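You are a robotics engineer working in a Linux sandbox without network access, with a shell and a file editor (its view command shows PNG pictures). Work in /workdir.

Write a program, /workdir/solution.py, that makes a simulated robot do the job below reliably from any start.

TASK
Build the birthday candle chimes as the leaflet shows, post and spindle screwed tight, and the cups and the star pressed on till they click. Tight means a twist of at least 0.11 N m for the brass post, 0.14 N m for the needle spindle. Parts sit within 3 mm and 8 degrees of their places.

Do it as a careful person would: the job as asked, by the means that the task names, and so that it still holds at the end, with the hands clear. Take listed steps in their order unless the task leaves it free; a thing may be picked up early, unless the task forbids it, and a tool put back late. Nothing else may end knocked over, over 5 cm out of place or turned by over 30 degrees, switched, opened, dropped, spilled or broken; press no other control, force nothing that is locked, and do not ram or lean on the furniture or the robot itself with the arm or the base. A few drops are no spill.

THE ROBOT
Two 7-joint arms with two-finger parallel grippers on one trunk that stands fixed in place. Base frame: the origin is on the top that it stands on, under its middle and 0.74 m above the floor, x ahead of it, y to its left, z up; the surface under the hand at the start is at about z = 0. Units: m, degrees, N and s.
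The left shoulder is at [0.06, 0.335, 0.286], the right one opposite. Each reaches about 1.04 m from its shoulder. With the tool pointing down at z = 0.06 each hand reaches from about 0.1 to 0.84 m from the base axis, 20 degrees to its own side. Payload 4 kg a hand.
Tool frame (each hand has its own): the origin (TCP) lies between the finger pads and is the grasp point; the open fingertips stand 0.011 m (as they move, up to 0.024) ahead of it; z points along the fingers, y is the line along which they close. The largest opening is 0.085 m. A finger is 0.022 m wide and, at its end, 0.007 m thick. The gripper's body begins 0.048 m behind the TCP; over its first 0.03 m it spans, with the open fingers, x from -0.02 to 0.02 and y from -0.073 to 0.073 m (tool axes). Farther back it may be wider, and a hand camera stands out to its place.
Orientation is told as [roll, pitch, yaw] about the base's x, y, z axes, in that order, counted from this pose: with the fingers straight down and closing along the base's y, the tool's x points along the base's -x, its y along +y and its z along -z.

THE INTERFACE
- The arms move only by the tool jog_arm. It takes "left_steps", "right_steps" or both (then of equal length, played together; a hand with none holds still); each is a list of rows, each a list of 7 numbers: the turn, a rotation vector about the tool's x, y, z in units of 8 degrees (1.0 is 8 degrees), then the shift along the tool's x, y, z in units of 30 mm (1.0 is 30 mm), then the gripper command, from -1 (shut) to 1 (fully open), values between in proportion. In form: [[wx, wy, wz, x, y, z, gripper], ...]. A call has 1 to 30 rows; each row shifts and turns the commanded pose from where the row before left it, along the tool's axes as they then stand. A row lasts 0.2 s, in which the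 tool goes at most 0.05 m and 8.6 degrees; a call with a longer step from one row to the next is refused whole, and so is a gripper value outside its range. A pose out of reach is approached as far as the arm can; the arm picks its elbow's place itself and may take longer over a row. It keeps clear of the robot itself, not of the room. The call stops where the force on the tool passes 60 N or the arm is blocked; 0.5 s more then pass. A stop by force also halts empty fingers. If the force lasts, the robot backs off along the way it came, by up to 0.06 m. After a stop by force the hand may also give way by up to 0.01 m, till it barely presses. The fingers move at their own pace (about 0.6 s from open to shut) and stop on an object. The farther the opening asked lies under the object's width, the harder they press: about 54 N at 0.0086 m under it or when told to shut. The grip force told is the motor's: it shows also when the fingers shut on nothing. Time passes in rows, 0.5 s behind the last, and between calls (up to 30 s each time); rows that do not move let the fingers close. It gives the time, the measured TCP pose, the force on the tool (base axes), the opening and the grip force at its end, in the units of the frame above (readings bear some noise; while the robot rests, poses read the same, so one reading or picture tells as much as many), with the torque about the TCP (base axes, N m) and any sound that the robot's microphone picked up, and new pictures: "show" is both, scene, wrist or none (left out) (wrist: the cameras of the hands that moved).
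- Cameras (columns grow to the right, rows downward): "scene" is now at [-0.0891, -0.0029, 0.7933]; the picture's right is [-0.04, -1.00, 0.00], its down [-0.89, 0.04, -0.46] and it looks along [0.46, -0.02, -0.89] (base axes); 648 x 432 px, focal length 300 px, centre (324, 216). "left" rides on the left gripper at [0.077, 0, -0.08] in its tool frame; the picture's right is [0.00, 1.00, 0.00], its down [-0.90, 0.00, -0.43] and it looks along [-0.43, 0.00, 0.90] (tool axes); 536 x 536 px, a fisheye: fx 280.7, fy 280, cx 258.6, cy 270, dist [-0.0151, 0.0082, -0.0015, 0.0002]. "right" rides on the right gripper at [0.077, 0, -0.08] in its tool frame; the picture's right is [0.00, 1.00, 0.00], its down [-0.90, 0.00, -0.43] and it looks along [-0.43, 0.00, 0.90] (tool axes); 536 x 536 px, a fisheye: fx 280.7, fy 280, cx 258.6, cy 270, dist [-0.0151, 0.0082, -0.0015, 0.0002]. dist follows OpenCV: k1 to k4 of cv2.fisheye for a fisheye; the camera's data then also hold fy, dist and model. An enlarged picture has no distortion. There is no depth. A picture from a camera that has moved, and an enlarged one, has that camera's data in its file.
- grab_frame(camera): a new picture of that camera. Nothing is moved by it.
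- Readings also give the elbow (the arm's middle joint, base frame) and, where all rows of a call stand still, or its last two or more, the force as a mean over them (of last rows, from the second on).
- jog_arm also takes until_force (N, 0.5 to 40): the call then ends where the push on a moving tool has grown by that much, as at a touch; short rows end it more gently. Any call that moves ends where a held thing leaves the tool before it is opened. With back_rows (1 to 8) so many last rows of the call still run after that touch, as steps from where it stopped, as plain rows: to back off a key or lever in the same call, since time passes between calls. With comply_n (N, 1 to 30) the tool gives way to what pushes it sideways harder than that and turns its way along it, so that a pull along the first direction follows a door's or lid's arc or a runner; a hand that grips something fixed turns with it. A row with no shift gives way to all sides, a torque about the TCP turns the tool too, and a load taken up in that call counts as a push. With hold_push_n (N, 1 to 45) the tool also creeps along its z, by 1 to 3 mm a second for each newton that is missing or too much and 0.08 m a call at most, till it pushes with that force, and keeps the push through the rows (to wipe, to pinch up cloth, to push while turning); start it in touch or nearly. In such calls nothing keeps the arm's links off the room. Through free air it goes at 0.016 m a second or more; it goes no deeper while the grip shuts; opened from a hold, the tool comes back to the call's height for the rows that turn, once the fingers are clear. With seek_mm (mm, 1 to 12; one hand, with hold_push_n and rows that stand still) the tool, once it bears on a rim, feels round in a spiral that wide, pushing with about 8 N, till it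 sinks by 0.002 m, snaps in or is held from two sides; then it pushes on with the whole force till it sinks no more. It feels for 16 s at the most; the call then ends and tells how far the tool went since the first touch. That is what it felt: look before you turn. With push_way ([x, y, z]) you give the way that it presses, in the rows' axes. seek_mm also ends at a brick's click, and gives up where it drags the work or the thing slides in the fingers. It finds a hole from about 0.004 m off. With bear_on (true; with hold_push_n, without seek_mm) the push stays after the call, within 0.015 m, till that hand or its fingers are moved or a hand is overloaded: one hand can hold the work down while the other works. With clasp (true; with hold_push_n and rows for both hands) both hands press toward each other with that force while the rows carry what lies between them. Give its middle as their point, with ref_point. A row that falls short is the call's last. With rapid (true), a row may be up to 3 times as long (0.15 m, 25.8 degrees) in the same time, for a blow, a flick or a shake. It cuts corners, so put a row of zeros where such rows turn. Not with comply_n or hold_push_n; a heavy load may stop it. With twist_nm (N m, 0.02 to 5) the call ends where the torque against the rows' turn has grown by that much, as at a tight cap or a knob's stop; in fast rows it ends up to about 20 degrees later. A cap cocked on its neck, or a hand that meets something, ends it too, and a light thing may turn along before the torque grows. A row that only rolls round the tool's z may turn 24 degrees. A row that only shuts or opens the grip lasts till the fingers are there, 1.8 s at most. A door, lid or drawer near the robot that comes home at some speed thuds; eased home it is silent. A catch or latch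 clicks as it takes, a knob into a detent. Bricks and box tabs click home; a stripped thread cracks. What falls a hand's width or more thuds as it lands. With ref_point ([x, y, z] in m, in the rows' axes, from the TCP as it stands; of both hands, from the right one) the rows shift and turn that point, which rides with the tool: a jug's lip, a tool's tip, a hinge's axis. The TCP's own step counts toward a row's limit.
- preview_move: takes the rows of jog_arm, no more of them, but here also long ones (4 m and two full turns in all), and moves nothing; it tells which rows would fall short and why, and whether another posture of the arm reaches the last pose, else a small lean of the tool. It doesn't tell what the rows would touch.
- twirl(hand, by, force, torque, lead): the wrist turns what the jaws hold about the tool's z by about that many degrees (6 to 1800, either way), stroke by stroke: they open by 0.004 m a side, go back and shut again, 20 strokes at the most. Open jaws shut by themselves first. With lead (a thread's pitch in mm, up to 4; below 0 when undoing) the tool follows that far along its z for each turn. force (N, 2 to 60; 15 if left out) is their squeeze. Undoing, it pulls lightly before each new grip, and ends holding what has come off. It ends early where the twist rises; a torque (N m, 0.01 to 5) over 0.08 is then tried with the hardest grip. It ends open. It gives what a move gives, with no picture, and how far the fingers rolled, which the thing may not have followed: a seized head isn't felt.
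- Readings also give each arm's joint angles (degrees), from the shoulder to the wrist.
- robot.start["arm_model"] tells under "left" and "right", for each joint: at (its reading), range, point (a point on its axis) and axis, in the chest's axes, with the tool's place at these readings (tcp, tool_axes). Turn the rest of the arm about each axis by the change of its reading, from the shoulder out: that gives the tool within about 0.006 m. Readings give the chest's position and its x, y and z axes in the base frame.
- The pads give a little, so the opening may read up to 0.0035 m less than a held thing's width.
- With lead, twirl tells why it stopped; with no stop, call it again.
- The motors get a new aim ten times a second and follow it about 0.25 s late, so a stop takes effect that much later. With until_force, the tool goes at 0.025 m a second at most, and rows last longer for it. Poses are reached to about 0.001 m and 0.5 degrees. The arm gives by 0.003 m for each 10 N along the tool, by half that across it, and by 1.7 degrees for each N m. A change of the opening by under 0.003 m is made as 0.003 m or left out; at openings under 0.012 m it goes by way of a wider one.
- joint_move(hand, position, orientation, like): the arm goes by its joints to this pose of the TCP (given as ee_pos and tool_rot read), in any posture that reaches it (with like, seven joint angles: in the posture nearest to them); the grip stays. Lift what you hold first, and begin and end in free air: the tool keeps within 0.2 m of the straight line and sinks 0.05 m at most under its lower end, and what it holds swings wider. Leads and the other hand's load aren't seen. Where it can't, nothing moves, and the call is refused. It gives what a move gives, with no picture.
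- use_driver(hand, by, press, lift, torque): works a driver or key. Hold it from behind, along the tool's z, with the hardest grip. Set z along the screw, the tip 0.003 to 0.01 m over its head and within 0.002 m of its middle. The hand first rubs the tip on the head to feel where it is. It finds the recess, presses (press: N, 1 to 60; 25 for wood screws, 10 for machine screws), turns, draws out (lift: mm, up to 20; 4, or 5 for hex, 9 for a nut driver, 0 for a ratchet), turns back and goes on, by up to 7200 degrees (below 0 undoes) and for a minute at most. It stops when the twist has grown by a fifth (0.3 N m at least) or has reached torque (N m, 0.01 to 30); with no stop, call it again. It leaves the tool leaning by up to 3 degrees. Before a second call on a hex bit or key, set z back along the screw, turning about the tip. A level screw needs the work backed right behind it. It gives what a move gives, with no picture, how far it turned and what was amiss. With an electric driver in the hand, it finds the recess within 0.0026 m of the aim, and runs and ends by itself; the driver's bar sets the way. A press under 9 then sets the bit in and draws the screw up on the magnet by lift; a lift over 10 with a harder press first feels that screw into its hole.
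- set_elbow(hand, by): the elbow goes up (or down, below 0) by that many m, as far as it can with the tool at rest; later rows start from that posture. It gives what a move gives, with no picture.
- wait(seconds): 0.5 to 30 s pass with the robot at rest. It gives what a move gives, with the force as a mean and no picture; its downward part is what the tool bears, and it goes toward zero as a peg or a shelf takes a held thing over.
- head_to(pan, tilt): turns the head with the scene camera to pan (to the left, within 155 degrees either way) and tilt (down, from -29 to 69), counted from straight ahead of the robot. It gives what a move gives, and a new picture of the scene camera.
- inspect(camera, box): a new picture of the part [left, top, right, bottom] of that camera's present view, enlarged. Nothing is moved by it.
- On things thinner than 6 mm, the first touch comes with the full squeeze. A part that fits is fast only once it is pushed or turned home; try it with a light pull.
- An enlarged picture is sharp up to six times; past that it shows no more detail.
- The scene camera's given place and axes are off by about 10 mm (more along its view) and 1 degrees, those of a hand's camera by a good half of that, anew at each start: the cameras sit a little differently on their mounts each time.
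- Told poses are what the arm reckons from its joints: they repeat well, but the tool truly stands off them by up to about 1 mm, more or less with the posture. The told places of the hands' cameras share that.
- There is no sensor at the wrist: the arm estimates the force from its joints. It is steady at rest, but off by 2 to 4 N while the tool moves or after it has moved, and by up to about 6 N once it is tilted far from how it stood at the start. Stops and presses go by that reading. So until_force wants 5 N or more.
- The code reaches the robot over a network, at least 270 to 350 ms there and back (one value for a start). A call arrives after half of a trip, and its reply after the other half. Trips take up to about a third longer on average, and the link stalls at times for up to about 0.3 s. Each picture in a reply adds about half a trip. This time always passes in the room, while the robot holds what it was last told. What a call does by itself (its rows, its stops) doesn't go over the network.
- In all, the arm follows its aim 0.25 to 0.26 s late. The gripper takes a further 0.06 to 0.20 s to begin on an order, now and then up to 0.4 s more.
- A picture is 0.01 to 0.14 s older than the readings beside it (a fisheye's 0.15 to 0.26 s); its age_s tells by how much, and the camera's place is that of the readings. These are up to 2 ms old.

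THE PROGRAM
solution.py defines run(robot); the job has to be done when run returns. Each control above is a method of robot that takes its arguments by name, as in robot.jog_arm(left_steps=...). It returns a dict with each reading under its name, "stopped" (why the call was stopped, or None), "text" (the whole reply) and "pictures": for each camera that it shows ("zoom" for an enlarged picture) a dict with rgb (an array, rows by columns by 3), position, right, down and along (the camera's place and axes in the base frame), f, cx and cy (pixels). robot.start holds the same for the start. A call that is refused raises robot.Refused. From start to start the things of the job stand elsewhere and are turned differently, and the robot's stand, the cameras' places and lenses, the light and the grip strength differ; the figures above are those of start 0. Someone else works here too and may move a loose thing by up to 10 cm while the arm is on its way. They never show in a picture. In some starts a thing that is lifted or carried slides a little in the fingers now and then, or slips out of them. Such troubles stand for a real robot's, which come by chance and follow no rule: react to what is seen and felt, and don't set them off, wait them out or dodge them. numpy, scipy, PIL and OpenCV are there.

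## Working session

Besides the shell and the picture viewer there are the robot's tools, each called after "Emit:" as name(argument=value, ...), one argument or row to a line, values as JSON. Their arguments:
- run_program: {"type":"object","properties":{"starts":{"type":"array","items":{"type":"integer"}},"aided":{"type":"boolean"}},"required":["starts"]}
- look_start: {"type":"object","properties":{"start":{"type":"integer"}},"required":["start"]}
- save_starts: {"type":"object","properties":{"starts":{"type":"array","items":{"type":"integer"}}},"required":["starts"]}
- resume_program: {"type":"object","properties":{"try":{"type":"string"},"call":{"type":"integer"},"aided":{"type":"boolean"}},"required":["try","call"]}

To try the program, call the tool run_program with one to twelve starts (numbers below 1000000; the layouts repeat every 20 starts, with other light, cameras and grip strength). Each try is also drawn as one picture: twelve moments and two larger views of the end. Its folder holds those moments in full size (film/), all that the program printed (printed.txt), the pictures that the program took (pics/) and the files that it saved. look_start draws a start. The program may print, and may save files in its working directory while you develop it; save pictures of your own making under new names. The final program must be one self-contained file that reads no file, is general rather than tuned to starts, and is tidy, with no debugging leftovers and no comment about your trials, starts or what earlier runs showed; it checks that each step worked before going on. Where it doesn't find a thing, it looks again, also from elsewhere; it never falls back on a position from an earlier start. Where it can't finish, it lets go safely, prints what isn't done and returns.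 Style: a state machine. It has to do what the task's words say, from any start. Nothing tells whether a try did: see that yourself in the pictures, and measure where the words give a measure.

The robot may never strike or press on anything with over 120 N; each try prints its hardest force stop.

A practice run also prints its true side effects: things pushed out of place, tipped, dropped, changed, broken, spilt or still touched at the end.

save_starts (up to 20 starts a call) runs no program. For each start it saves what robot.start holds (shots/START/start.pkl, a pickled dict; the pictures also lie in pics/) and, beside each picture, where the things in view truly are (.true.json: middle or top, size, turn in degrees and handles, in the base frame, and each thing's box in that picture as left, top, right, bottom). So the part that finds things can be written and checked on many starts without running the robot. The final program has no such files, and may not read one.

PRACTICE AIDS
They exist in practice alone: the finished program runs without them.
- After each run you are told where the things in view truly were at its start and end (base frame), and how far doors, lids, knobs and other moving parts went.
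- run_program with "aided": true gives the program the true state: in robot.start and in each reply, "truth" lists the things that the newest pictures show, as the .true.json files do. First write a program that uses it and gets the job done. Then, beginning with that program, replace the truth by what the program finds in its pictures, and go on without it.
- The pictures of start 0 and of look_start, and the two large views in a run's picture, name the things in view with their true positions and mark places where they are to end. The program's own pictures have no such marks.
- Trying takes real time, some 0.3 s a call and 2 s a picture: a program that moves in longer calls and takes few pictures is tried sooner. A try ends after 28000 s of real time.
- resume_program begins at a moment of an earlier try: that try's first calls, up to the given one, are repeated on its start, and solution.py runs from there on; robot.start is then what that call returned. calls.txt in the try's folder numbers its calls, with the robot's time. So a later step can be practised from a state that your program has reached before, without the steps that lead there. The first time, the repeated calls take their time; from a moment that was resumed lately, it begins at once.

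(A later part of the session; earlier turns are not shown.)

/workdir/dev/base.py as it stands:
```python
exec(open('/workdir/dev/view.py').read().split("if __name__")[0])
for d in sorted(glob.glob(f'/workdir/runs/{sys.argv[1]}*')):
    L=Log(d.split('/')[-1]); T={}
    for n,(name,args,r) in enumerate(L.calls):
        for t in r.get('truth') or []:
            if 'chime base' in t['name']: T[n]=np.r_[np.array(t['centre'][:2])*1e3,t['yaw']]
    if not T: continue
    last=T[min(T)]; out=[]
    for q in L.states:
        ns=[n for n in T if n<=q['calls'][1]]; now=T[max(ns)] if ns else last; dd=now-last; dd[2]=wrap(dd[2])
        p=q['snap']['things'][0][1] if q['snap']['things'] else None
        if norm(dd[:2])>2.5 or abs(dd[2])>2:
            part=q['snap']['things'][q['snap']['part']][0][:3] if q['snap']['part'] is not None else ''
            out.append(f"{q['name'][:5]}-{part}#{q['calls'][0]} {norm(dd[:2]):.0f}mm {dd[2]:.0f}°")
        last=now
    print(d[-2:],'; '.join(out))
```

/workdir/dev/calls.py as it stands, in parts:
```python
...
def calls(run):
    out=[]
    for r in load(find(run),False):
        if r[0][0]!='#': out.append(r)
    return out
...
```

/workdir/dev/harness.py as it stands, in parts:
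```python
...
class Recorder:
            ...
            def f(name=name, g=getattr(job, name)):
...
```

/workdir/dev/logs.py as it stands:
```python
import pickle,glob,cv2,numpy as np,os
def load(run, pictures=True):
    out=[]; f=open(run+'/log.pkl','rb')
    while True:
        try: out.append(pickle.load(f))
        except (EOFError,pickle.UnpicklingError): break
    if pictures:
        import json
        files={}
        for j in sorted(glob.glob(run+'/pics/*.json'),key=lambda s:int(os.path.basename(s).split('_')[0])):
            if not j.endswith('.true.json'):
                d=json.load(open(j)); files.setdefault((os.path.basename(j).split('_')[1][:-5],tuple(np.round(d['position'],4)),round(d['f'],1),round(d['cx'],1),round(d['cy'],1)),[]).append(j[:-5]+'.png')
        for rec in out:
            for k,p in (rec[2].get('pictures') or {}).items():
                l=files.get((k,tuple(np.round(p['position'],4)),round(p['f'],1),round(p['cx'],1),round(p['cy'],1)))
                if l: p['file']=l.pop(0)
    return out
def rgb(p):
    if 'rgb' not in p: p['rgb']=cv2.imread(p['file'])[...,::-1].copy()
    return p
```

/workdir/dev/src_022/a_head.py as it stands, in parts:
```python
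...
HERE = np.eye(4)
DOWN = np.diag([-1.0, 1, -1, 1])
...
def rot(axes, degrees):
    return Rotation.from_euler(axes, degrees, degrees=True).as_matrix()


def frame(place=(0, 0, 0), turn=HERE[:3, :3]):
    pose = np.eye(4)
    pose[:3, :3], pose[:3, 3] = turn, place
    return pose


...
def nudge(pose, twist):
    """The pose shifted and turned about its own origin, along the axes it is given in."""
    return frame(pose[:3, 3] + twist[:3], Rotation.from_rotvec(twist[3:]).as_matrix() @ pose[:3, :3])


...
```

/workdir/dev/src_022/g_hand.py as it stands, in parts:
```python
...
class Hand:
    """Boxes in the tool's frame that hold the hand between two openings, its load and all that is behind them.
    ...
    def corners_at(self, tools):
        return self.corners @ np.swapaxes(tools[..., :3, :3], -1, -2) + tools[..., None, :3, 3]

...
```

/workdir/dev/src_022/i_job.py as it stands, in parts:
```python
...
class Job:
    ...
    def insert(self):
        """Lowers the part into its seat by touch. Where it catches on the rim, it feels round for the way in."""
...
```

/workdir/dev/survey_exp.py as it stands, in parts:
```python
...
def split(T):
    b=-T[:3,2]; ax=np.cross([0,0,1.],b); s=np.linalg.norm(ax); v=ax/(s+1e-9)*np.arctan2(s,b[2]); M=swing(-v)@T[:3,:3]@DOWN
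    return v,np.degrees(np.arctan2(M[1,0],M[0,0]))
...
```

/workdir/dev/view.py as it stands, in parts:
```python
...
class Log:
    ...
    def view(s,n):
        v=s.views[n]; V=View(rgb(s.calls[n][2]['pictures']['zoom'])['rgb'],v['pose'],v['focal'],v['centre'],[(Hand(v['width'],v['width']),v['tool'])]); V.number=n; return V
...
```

View /workdir/runs/022_start30/film.png

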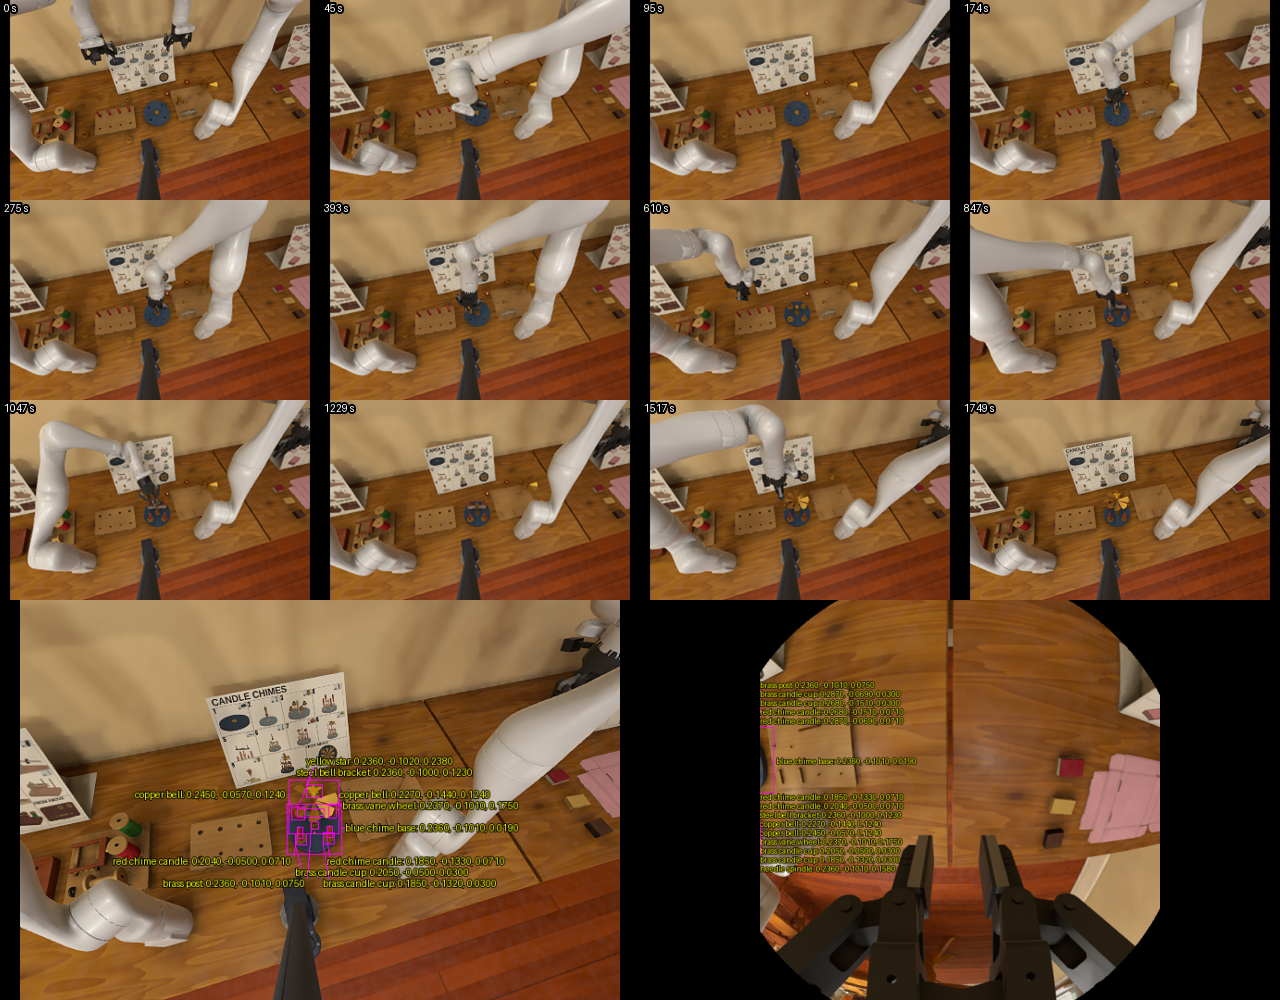

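```bash
cd /workdir; cat > dev/ahead.py <<'EOF'
exec(open('/workdir/dev/view.py').read().split("if __name__")[0])
def pose_of(r,h): return frame(r[h+'_ee_pos'],rot('xyz',r[h+'_tool_rot']))@DOWN
for d in sorted(glob.glob(f'/workdir/runs/{sys.argv[1]}*')):
    L=Log(d.split('/')[-1]); last={h:pose_of(L.calls[0][2],h) for h in('left','right')}; H=Hand(30,30); top=[]; stops=[]; ends=[]
    for n,(name,args,r) in enumerate(L.calls):
        if name=='jog_arm':
            h='left' if 'left_steps' in args else 'right'; p=last[h]; P=[]
            for row in args[h+'_steps']: p=p@nudge(HERE,np.r_[np.array(row[3:6])*0.03,np.radians(row[:3])*8]); P.append(p)
            P=np.array(P); f=np.maximum(H.corners_at(P)[...,0].max(1),(P[:,0,3]-0.3095*P[:,0,2])+0.05)
            if r.get('stopped') and 'limit' in r['stopped']:
                k=int(re.search(r'row (\d+)',r['stopped']).group(1)); stops.append((n,np.round(f[k-4:k],3).tolist()))
            elif 'left_ee_pos' in r: top.append((f.max(),n)); ends.append(f[-1])
        if 'left_ee_pos' in r: last={h:pose_of(r,h) for h in last}
    c=L.states[-1]['snap']['cards']; c=c[c[:,2]==0]; mid=c[abs(c[:,1])<0.45]
    print(d[-2:],'card foot %.3f..%.3f'%(mid[:,0].min(),mid[:,0].max()),'all %.3f'%c[:,0].min(),'ahead',[(round(a,3),n) for a,n in sorted(top)[-3:]],'ends %.3f'%max(ends),stops)
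EOF
OMP_NUM_THREADS=1 python3 dev/ahead.py 022 | sed 's/np.float64//g'
```

```text
20 card foot 0.509..0.600 all 0.509 ahead [((0.624), 571), ((0.64), 244), ((0.64), 468)] ends 0.594 []
21 card foot 0.511..0.600 all 0.505 ahead [((0.658), 543), ((0.665), 28), ((0.673), 605)] ends 0.616 []
22 card foot 0.452..0.600 all 0.452 ahead [((0.651), 433), ((0.694), 492), ((0.718), 490)] ends 0.718 [(488, [0.746, 0.751, 0.755, 0.749])]
23 card foot 0.500..0.600 all 0.500 ahead [((0.606), 333), ((0.65), 545), ((0.664), 677)] ends 0.598 []
24 card foot 0.510..0.600 all 0.510 ahead [((0.638), 655), ((0.647), 653), ((0.694), 652)] ends 0.649 []
29 card foot 0.525..0.600 all 0.525 ahead [((0.607), 485), ((0.614), 618), ((0.634), 586)] ends 0.580 []
30 card foot 0.449..0.600 all 0.449 ahead [((0.717), 490), ((0.717), 779), ((0.72), 760)] ends 0.720 [(488, [0.729, 0.733, 0.736, 0.74]), (738, [0.719, 0.729, 0.739, 0.741]), (758, [0.714, 0.725, 0.729, 0.731]), (777, [0.729, 0.739, 0.741, 0.744])]
32 card foot 0.509..0.600 all 0.504 ahead [((0.661), 472), ((0.667), 425), ((0.69), 660)] ends 0.661 []
35 card foot 0.504..0.600 all 0.504 ahead [((0.587), 25), ((0.634), 555), ((0.661), 155)] ends 0.587 []
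36 card foot 0.498..0.600 all 0.498 ahead [((0.598), 467), ((0.599), 464), ((0.599), 465)] ends 0.599 []
37 card foot 0.509..0.596 all 0.505 ahead [((0.663), 2), ((0.671), 417), ((0.688), 657)] ends 0.564 []
39 card foot 0.512..0.600 all 0.505 ahead [((0.654), 489), ((0.655), 493), ((0.72), 699)] ends 0.654 []
```

```bash
cd /workdir; python3 dev/calls.py 022_start35 638 647 | cut -c1-230; python3 dev/calls.py 022_start37 657 666| cut -c1-230; python3 dev/calls.py 022_start21 646 651| cut -c1-230;  python3 dev/calls.py 022_start30 610 615| cut -c1-230; python3 dev/calls.py 022_start29 74 78| cut -c1-230; python3 dev/calls.py 022_start29 649 653| cut -c1-230; grep -h "plan .*star\|plan .*bell" runs/022_start{35,37,21,30}/trace.txt
```

```text
638 preview l 12r d=[130.2 284.7 350.7] w=[-2.3 24.9 10.2] g22.4 every row is in reach
639 jog_arm l 19r d=[130.0 284.6 351.0] w=[-2.3 24.9 10.2] g22.4  t1206 p=[247.8 -363.2 73.9] r=[0.0 25.0 119.9] F=[-0.5 -1.1 1.5] Tz=0.12 w22.8/0
640 inspect l 
641 jog_arm l 15r d=[0.3 -1.8 34.9] w=[0.3 -0.1 -0.1] g22.4 {until_force: 8} t1212 p=[257.7 -375.3 42.8] r=[0.0 25.0 119.9] F=[1.3 0.0 -1.3] Tz=0.19 w22.8/0
642 jog_arm l 1r d=[0.0 0.0 0.0] w=[0.0 0.0 0.0] g9.4  t1213 p=[257.8 -375.6 43.0] r=[0.0 25.1 119.9] F=[1.2 0.5 -1.2] Tz=0.08 w13.2/14
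643 jog_arm l 5r d=[12.7 -0.0 -27.2] w=[-0.0 -0.0 -0.0] g9.4  t1215 p=[257.4 -375.6 73.1] r=[-0.1 25.0 119.9] F=[0.9 -0.4 -0.4] Tz=-0.17 w13.2/15
644 preview l 14r d=[-271.8 -195.2 -100.7] w=[-23.1 0.1 55.2] g9.4 every row is in reach
645 jog_arm l 18r d=[-271.8 -195.2 -100.7] w=[-23.1 0.1 55.2] g9.4  t1220 p=[464.1 -34.5 62.8] r=[-0.3 24.9 60.0] F=[-1.1 -1.4 -1.1] Tz=0.15 w13.2/21
646 jog_arm l 16r d=[-9.4 -0.7 20.6] w=[-0.1 0.0 -0.0] g9.4 {until_force: 6} t1225 p=[464.2 -34.9 39.8] r=[-0.2 25.0 60.0] F=[-1.1 -1.6 -0.1] Tz=0.31 w7.2/0 STOP stopped in row 16 (left hand): the held thing left the tool; the com
647 wait r {seconds: 1} t1226 p=[241.2 -709.8 359.7] r=[0.0 0.1 -179.8] F=[-1.3 0.3 1.5] Tz=-0.06 w24.8/0
657 jog_arm l 30r d=[106.2 948.3 120.3] w=[-0.1 -0.3 -0.3] g56.5  t1298 p=[347.5 -239.7 238.9] r=[-0.2 0.2 179.8] F=[1.1 -0.3 -0.5] Tz=-0.04 w56.8/0
658 jog_arm l 9r d=[-142.8 83.9 181.0] w=[-0.0 -0.0 -0.0] g56.5  t1300 p=[204.0 -322.8 58.3] r=[-0.1 0.0 179.9] F=[0.8 -1.7 0.1] Tz=-0.04 w56.8/0
659 inspect l 
660 jog_arm l 14r d=[1.2 0.6 34.1] w=[-0.6 -0.6 -0.3] g56.5 {until_force: 8} t1306 p=[205.2 -324.3 23.9] r=[0.3 -0.6 -179.6] F=[1.1 -0.7 1.1] Tz=0.04 w56.8/0
661 jog_arm l 1r d=[0.0 0.0 0.0] w=[0.0 0.0 0.0] g43.5  t1307 p=[205.0 -324.3 24.0] r=[0.6 -0.7 -179.7] F=[2.0 -0.9 0.5] Tz=0.07 w47.2/17
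662 jog_arm l 5r d=[-0.4 0.3 -30.0] w=[0.0 -0.0 0.0] g43.5  t1309 p=[205.0 -324.5 54.5] r=[0.6 -0.7 -179.7] F=[0.3 -0.6 -0.8] Tz=-0.02 w47.2/17
663 preview l 13r d=[385.1 -226.0 4.8] w=[-0.5 0.6 -59.9] g43.5 every row is in reach
664 jog_arm l 25r d=[388.0 -221.7 4.9] w=[-0.5 0.6 -59.9] g43.5  t1316 p=[450.1 40.1 43.1] r=[0.5 -0.5 -119.7] F=[-0.2 -0.9 -0.3] Tz=-0.09 w47.2/16
665 jog_arm l 16r d=[0.8 0.4 22.6] w=[0.0 -0.1 0.1] g43.5 {until_force: 6} t1320 p=[450.8 40.5 22.4] r=[0.4 -0.5 -119.7] F=[0.9 -0.7 0.3] Tz=-0.01 w44.4/0 STOP stopped in row 16 (left hand): the held thing left the tool; the comma
666 wait r {seconds: 1} t1322 p=[239.3 -710.5 360.1] r=[0.0 0.1 179.9] F=[0.4 0.7 0.8] Tz=-0.06 w32.8/0
646 jog_arm r 27r d=[48.3 -106.1 -27.9] w=[-45.7 -6.2 -112.4] g50.8  t1265 p=[210.5 -238.4 54.0] r=[0.2 -40.0 -90.4] F=[-0.4 1.2 1.6] Tz=0.11 w52.0/0
647 inspect r 
648 jog_arm r 14r d=[-0.7 0.9 33.3] w=[-0.2 -0.5 1.2] g50.8 {until_force: 8} t1271 p=[211.4 -260.4 28.4] r=[1.1 -40.4 -91.6] F=[-0.6 1.4 2.8] Tz=0.24 w52.0/0
649 jog_arm r 1r d=[0.0 0.0 0.0] w=[0.0 0.0 0.0] g37.8  t1272 p=[211.1 -260.1 28.9] r=[1.2 -40.2 -91.6] F=[0.5 2.7 2.5] Tz=0.23 w41.1/16
650 jog_arm r 5r d=[-19.4 0.5 -22.9] w=[0.0 0.0 -0.0] g37.8  t1273 p=[211.1 -260.2 50.6] r=[1.2 -40.2 -91.5] F=[0.3 1.3 0.5] Tz=-0.01 w36.7/0 STOP stopped in row 4 (right hand): the held thing left the tool; the comma
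651 wait r {seconds: 1} t1275 p=[211.1 -260.1 50.6] r=[1.1 -40.3 -91.6] F=[-0.1 1.3 0.5] Tz=0.02 w36.7/0
610 jog_arm r 9r d=[62.2 -5.8 143.8] w=[0.2 3.3 3.9] g45.0  t1252 p=[369.4 -209.8 61.5] r=[-0.1 3.1 -93.9] F=[-0.7 0.0 -0.9] Tz=0.01 w45.6/0
611 inspect r 
612 jog_arm r 14r d=[3.2 -2.0 33.6] w=[-2.6 -3.0 -0.2] g45.0 {until_force: 8} t1258 p=[368.4 -206.0 28.8] r=[2.5 0.3 -93.6] F=[-0.5 -0.1 -2.9] Tz=0.2 w45.6/0
613 jog_arm r 1r d=[0.0 0.0 0.0] w=[0.0 0.0 0.0] g32.5  t1259 p=[368.6 -205.8 29.2] r=[2.7 0.4 -93.6] F=[-0.9 -0.4 -0.3] Tz=0.1 w35.3/18
614 jog_arm r 5r d=[0.2 1.4 -30.0] w=[0.0 -0.0 -0.0] g32.5  t1261 p=[368.8 -205.9 58.4] r=[2.7 0.3 -93.5] F=[0.4 2.1 -2.5] Tz=-0.23 w31.6/0 STOP stopped in row 5 (right hand): the held thing left the tool; the comma
615 wait r {seconds: 1} t1263 p=[368.8 -206.0 58.4] r=[2.7 0.3 -93.5] F=[0.4 2.1 -2.3] Tz=-0.23 w32.5/0
74 inspect r 
75 jog_arm r 14r d=[-1.3 -0.1 34.3] w=[-0.2 0.2 -0.0] g31.0 {until_force: 8} t149 p=[372.3 -120.9 97.4] r=[0.3 0.0 171.5] F=[0.9 0.2 -0.4] Tz=0.08 w30.7/0
76 jog_arm r 1r d=[0.0 0.0 0.0] w=[0.0 0.0 0.0] g16.0  t150 p=[372.3 -120.9 97.3] r=[0.3 0.0 171.5] F=[0.9 0.2 -0.5] Tz=0.06 w22.1/29
77 jog_arm r 5r d=[-0.0 0.2 -30.0] w=[-0.0 -0.0 0.0] g16.0  t152 p=[372.1 -121.1 127.6] r=[0.2 0.0 171.5] F=[0.9 0.9 -1.7] Tz=-0.03 w15.6/0 STOP stopped in row 5 (right hand): the held thing left the tool; the comma
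78 wait r {seconds: 1} t154 p=[372.2 -121.1 127.6] r=[0.3 0.0 171.5] F=[0.8 1.1 -1.7] Tz=-0.04 w15.6/0
649 inspect r 
650 jog_arm r 14r d=[-0.1 1.0 33.8] w=[0.2 -0.0 0.3] g25.0 {until_force: 8} t1290 p=[387.6 -361.4 95.8] r=[-3.5 6.3 -97.4] F=[0.1 -0.6 1.9] Tz=0.05 w24.7/0
651 jog_arm r 1r d=[0.0 0.0 0.0] w=[0.0 0.0 0.0] g10.0  t1291 p=[387.6 -361.5 96.0] r=[-3.4 6.2 -97.9] F=[0.5 -0.8 1.8] Tz=0.06 w15.6/32
652 jog_arm r 5r d=[3.2 -1.8 -29.8] w=[-0.0 -0.0 -0.0] g10.0  t1293 p=[387.2 -361.1 126.7] r=[-3.8 6.2 -97.9] F=[0.9 -1.2 -0.7] Tz=-0.04 w10.1/0 STOP stopped in row 5 (right hand): the held thing left the tool; the comma
653 wait r {seconds: 1} t1295 p=[387.2 -361.2 126.6] r=[-3.8 6.2 -97.9] F=[0.9 -1.2 -0.7] Tz=-0.03 w10.1/0
 1012 #547 l plan     bell     cpu 2.1 cost 1.7 -> APPROACH
 1081 #580 r plan     bell     cpu 2.8 cost 1.7 -> APPROACH
 1180 #631 l plan     star     cpu 4.2 cost 4.6* -> APPROACH
 1244 #656 l plan     star     cpu 2.6 cost 6.2 -> APPROACH
 1115 #563 r plan     bell     cpu 2.1 cost 3.9 -> APPROACH
 1164 #588 r plan     bell     cpu 1.4 cost 2.4 -> APPROACH
 1264 #642 r plan     star     cpu 3.3 cost 3.5* -> APPROACH
 1279 #647 l plan     star     cpu 1.7 cost 3.7* -> APPROACH
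 1337 #675 l plan     star     cpu 2.2 cost 5.5 -> APPROACH
 1072 #552 r plan     bell     cpu 3.0 cost 1.8 -> APPROACH
 1119 #579 l plan     bell     cpu 2.1 cost 1.6 -> APPROACH
 1242 #637 r plan     star     cpu 2.2 cost 3.7* -> APPROACH
 1253 #642 r plan     star     cpu 2.3 cost 3.2* -> APPROACH
 1294 #660 r plan     star     cpu 1.3 cost 3.3* -> APPROACH
 1344 #682 r plan     star     cpu 2.3 cost 5.2 -> APPROACH
 1242 #605 r plan     bell     cpu 1.9 cost 1.6 -> APPROACH
 1279 #624 r plan     bell     cpu 2.1 cost 1.6 -> APPROACH
 1322 #650 r plan     bell     cpu 1.0 cost 2.0 -> APPROACH
 1413 #702 l plan     star     cpu 2.0 cost 5.6* -> APPROACH
 1489 #731 l plan     star     cpu 2.9 cost 5.1 -> APPROACH
 1534 #751 l plan     star     cpu 3.0 cost 6.1 -> APPROACH
 1580 #771 l plan     star     cpu 2.7 cost 5.1 -> APPROACH
 1622 #789 l plan     star     cpu 2.8 cost 6.1 -> APPROACH
```

```bash
cd /workdir; cat dev/twists.py; OMP_NUM_THREADS=1 python3 dev/twists.py 022 | cut -c1-220; for d in runs/022_*; do python3 - "$d" <<'EOF'
import sys,re,collections; sys.path.insert(0,'/workdir/dev')
from logs import load
c=collections.Counter()
for r in load(sys.argv[1],False):
    if r[0][0]!='#':
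        m=re.search(r'heard:.*',r[2].get('text',''))
        if m: c[m.group(0)[:70]]+=1
print(sys.argv[1][-2:],dict(c))
EOF
done
```

```text
exec(open('/workdir/dev/view.py').read().split("if __name__")[0])
def pose(r,h): return frame(r[h+'_ee_pos'],rot('xyz',r[h+'_tool_rot']))@DOWN
for run in sys.argv[1:]:
  for d in sorted(glob.glob(f'/workdir/runs/{run}*')):
    L=Log(d.split('/')[-1])
    for q in L.states:
        if q['name'] in('tighten','screw'):
            k,p=q['snap']['things'][q['snap']['part']][:2]; h=('left','right')[q['snap']['arm']]; out=[]
            for name,args,r in L.calls[q['calls'][0]+1:q['calls'][1]+1]:
                if name=='jog_arm' and h+'_steps' in args:
                    rows=args[h+'_steps']; t=(np.array(r[h+'_ft_torque'])+np.cross(np.array(r[h+'_ee_pos'])-p[:3,3],r[h+'_contact_force']))[2]; g=r[h+'_finger_force']>5
                    if q['name']=='screw' and len(rows)>10 and g: out.append(f'{t:.2f}')
                    if q['name']=='tighten' and len(rows)==1: out.append(('*' if g else '')+f'{t:.2f}')
            print(d[-7:],k[:4],q['name'][:2],' '.join(out))
start20 post sc 0.04 0.05 0.11 0.12
start20 post ti 0.28 0.12 0.22 0.12 0.04 *-0.04 *-0.05 *0.41 *0.25 *0.38 *0.46 *0.46 *0.45 -0.09
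start20 spin sc -0.02 -0.08 0.00 -0.02 -0.13 -0.18 -0.12 -0.06
start20 spin ti -0.15 -0.07 -0.17 -0.08 -0.15 -0.08 *-0.08 *-0.08 *-0.05 *0.08 *0.15 *0.11 *0.30 *0.20 -0.11
start21 post sc -0.15 -0.11 0.08 0.31
start21 post ti 0.16 0.06 0.18 -0.01 -0.03 *-0.00 *-0.01 *0.16 *0.31 *0.37 *0.21 *0.26 *0.40 *0.45 *0.43 0.00
start21 spin sc -0.14 -0.16 -0.14 -0.15 -0.10 -0.17 -0.11 -0.03
start21 spin ti -0.00 -0.14 -0.07 -0.20 -0.34 -0.19 *-0.23 *-0.23 *-0.01 *-0.14 *0.13 *0.14 *0.10 *0.01 -0.05
start22 post sc 0.03 -0.13 -0.08 0.17
start22 post ti -0.02 0.00 -0.00 -0.00 -0.08 *-0.06 *-0.06 *0.20 *0.12 *0.31 *0.27 *0.27 0.01
start22 spin sc 0.27 0.13 0.25 0.07 0.33 0.16 0.21 0.24
start22 spin ti 0.01 0.13 0.18 0.09 0.02 0.05 *0.13 *0.13 *0.15 *0.20 *0.21 *0.18 *0.24 *0.17 *0.11 *0.30 *0.30 *0.22 *0.36 *0.22 *0.12 -0.19 0.10 0.15 0.04 0.03 0.06 *0.04 *0.01 *0.12 *0.25 *0.13 *0.20 *0.21 *0.30 *0.30
start23 post sc 0.29 0.05 0.13 0.20
start23 post ti 0.20 0.20 0.26 0.05 0.13 *0.14 *0.14 *0.42 *0.44 *0.57 *0.57 0.20
start23 spin sc 0.25 0.18 0.27 0.36 0.07 0.30 0.25 0.22
start23 spin ti 0.10 0.32 0.32 0.33 0.37 0.40 *0.51 *0.49 *0.46 *0.69 *0.50 *0.55 *0.74 *0.66 *0.60 0.34
start24 post sc -0.00 -0.09 0.01 -0.03
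start24 post ti 0.16 -0.00 0.03 0.01 -0.11 *-0.16 *-0.15 *0.21 *0.21 *0.26 *0.43 *0.44 0.06
start24 spin sc -0.21 -0.11 -0.09 -0.12 -0.10 0.02 -0.12 -0.03
start24 spin ti -0.14 -0.09 -0.02 0.02 0.06 0.01 *-0.02 *-0.02 *0.31 *0.20 *0.16 *0.27 *0.34 *0.35 *0.27 -0.05
start29 post sc -0.04 -0.04 0.07 0.21
start29 post ti -0.01 -0.04 -0.01 -0.04 0.03 *-0.01 *0.01 *0.41 *0.36 *0.31 *0.31 0.09
start29 spin sc 0.03 0.01 -0.08 0.06 -0.14 -0.00 -0.07 -0.08
start29 spin ti -0.05 -0.01 -0.08 -0.05 -0.05 -0.04 *-0.03 *-0.05 *0.21 *0.24 *0.37 *0.30 -0.08
start30 post sc -0.03 0.09 0.05 0.02
start30 post ti 0.12 -0.00 -0.09 -0.03 -0.13 *-0.09 *-0.13 *0.20 *0.14 *0.22 *0.31 *0.31 -0.02
start30 spin sc 0.01 0.02 0.01 -0.02 0.08 0.15 0.08 0.12
start30 spin ti 0.08 -0.04 0.07 0.19 -0.09 0.05 *-0.09 *-0.08 *0.27 *0.30 *0.33 *0.31 *0.25 0.04
start32 post sc 0.00 0.04 -0.08 0.35
start32 post ti -0.09 -0.01 -0.01 -0.05 -0.08 *-0.09 *-0.09 *0.16 *0.36 *0.39 *0.39 0.10
start32 spin sc 0.00 0.04 -0.16 -0.01 -0.13 0.00 -0.11 -0.17
start32 spin ti -0.09 -0.17 -0.17 -0.21 -0.23 -0.37 *-0.32 *-0.30 *-0.07 *0.14 *0.14 *0.09 0.00
start35 post sc -0.02 -0.04 -0.05 0.20
start35 post ti -0.04 -0.12 -0.15 -0.10 -0.05 *-0.06 *-0.06 *0.23 *0.38 *0.40 *0.35 -0.01
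start35 spin sc 0.04 0.10 -0.10 0.00 -0.01 0.01 -0.09 0.06
start35 spin ti -0.13 0.07 0.04 -0.15 -0.09 -0.09 *-0.07 *-0.04 *0.04 *0.03 *0.15 *0.15 *0.14 *0.07 *0.20 *0.22 *0.16 *0.32 *0.24 0.06
start36 post sc -0.12 -0.08 -0.01 0.02
start36 post ti -0.03 -0.04 -0.06 0.05 0.00 *-0.01 *-0.01 *0.20 *0.06 *0.14 *0.15 *0.31 *0.33 *0.25 -0.07
start36 spin sc 0.05 -0.19 -0.04 -0.13 0.02 -0.11 -0.10 -0.04
start36 spin ti -0.12 -0.10 -0.15 -0.25 -0.09 -0.15 *-0.11 *-0.10 *0.12 *0.05 *0.20 *0.15 -0.02
start37 post sc -0.05 0.04 0.04 0.03
start37 post ti 0.08 -0.01 -0.07 -0.05 0.07 *0.09 *0.08 *0.30 *0.18 *0.34 *0.35 0.03
start37 spin sc -0.03 -0.08 -0.02 -0.08 0.12 -0.12 0.05 -0.06
start37 spin ti -0.17 -0.13 -0.15 -0.14 -0.13 -0.19 *-0.16 *-0.16 *0.05 *0.10 *0.16 *0.16 *0.10 -0.06
start39 post sc -0.27 -0.22 -0.10 0.00
start39 post ti -0.05 -0.16 -0.25 -0.23 -0.24 *-0.21 *-0.21 *0.04 *0.13 *0.32 *0.30 -0.08
start39 spin sc -0.08 0.01 0.05 0.04 -0.19 -0.05 -0.06 0.03
start39 spin ti 0.13 -0.14 -0.19 -0.20 -0.20 -0.06 *-0.18 *-0.18 *-0.06 *0.02 *0.13 *0.17 *0.13 *0.06 -0.10
20 {'heard: snap': 5}
21 {'heard: snap': 5}
22 {'heard: snap': 5}
23 {'heard: snap': 5}
24 {'heard: snap': 5}
29 {'heard: snap': 5}
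30 {'heard: snap': 5}
32 {'heard: snap': 5}
35 {'heard: snap': 5}
36 {'heard: snap': 5}
37 {'heard: snap': 5}
39 {'heard: snap': 5}
```

```bash
cd /workdir; cat dev/travel.py; OMP_NUM_THREADS=1 python3 dev/travel.py 022 | cut -c1-250;  OMP_NUM_THREADS=1 python3 dev/twists.py 022_start22 | tail -1; OMP_NUM_THREADS=1 python3 dev/base.py 022 | cut -c1-250
```

```text
exec(open('/workdir/dev/view.py').read().split("if __name__")[0])
for run in sys.argv[1:]:
  for d in sorted(glob.glob(f'/workdir/runs/{run}*')):
    L=Log(d.split('/')[-1]); out=[]
    def tr(n,name,back=True):
        for k in (range(n,-1,-1) if back else range(n,len(L.calls))):
            for t in L.calls[k][2].get('truth') or []:
                if name in t['name']: return t
    for q in L.states:
        if q['name']=='screw' and 'TIGHTEN' in q['result']:
            k=q['snap']['things'][q['snap']['part']][0]; nm={'post':'brass post','spindle':'spindle'}[k]
            a,b=q['calls']; n0=[n for n in L.views if a<n<=b][0]
            nxt=[s for s in L.states if s['calls'][0]==b][0]; n1=[n for n in L.views if n>b][0]
            t0,t1,t2=tr(n0,nm),tr(n1,nm),tr(nxt['calls'][1]+1,nm,False)
            b0,b1,b2=tr(n0,'chime base'),tr(n1,'chime base'),tr(nxt['calls'][1]+1,'chime base',False)
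            if t0 and t2 and b0: out.append(f"{k[:3]} z {t0['centre'][2]*1e3:.1f} {t1['centre'][2]*1e3:.1f} {t2['centre'][2]*1e3:.1f} yaw0 {wrap(t0['yaw']-b0['yaw']):.0f} screw {-wrap(t1['yaw']-b1['yaw']-t0['yaw']+b0['yaw']):.0f} tight {-wrap(t2['yaw']-b2['yaw']-t1['yaw']+b1['yaw']):.0f} end {wrap(t2['yaw']-b2['yaw']):.0f}")
    if out: print(d[-11:],' | '.join(out))
022_start20 pos z 78.0 75.0 75.0 yaw0 99 screw -0 tight -0 end 99 | spi z 164.0 158.0 158.0 yaw0 -135 screw -4 tight 12 end -143
022_start21 pos z 78.0 75.0 75.0 yaw0 28 screw -6 tight 6 end 28 | spi z 164.0 158.0 158.0 yaw0 -146 screw -6 tight 11 end -151
022_start22 pos z 78.0 75.0 75.0 yaw0 40 screw -8 tight 7 end 41 | spi z 164.0 158.0 158.0 yaw0 -177 screw -17 tight 12 end -172
022_start23 pos z 78.0 75.0 75.0 yaw0 -157 screw 1 tight -0 end -158 | spi z 164.0 158.0 158.0 yaw0 -138 screw -15 tight 9 end -132
022_start24 pos z 78.0 75.0 75.0 yaw0 93 screw -0 tight -0 end 93 | spi z 164.0 158.0 158.0 yaw0 -153 screw -15 tight 9 end -147
022_start29 pos z 78.0 75.0 75.0 yaw0 118 screw -0 tight -0 end 118 | spi z 164.0 158.0 158.0 yaw0 130 screw -15 tight 8 end 137
022_start30 pos z 78.0 75.0 75.0 yaw0 14 screw -0 tight -0 end 14 | spi z 164.0 158.0 158.0 yaw0 109 screw 8 tight 8 end 93
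022_start32 pos z 78.0 75.0 75.0 yaw0 17 screw -3 tight 3 end 17 | spi z 164.0 158.0 158.0 yaw0 101 screw -14 tight 5 end 110
022_start35 pos z 78.0 75.0 75.0 yaw0 24 screw -1 tight -0 end 25 | spi z 164.0 158.0 158.0 yaw0 68 screw 6 tight 12 end 50
022_start36 pos z 78.0 75.0 75.0 yaw0 -165 screw -6 tight 6 end -165 | spi z 164.0 158.0 158.0 yaw0 -97 screw -17 tight 7 end -87
022_start37 pos z 78.0 75.0 75.0 yaw0 16 screw -0 tight -0 end 16 | spi z 164.0 158.0 158.0 yaw0 28 screw -4 tight 9 end 23
022_start39 pos z 78.0 75.0 75.0 yaw0 17 screw -0 tight -0 end 17 | spi z 164.0 158.0 158.0 yaw0 -137 screw -14 tight 7 end -130
start22 spin ti 0.01 0.13 0.18 0.09 0.02 0.05 *0.13 *0.13 *0.15 *0.20 *0.21 *0.18 *0.24 *0.17 *0.11 *0.30 *0.30 *0.22 *0.36 *0.22 *0.12 -0.19 0.10 0.15 0.04 0.03 0.06 *0.04 *0.01 *0.12 *0.25 *0.13 *0.20 *0.21 *0.30 *0.30 *0.16 *0.35 *0.31 *0.48 *0.39 0.11
20 
21 screw-pos#90 2mm -3°
22 screw-pos#91 3mm -6°
23 
24 inser-spi#455 3mm 0°
29 
30 screw-pos#94 4mm -9°
32 screw-pos#89 3mm -2°
35 
36 
37 screw-pos#91 0mm -3°
39 screw-pos#91 3mm -1°
```

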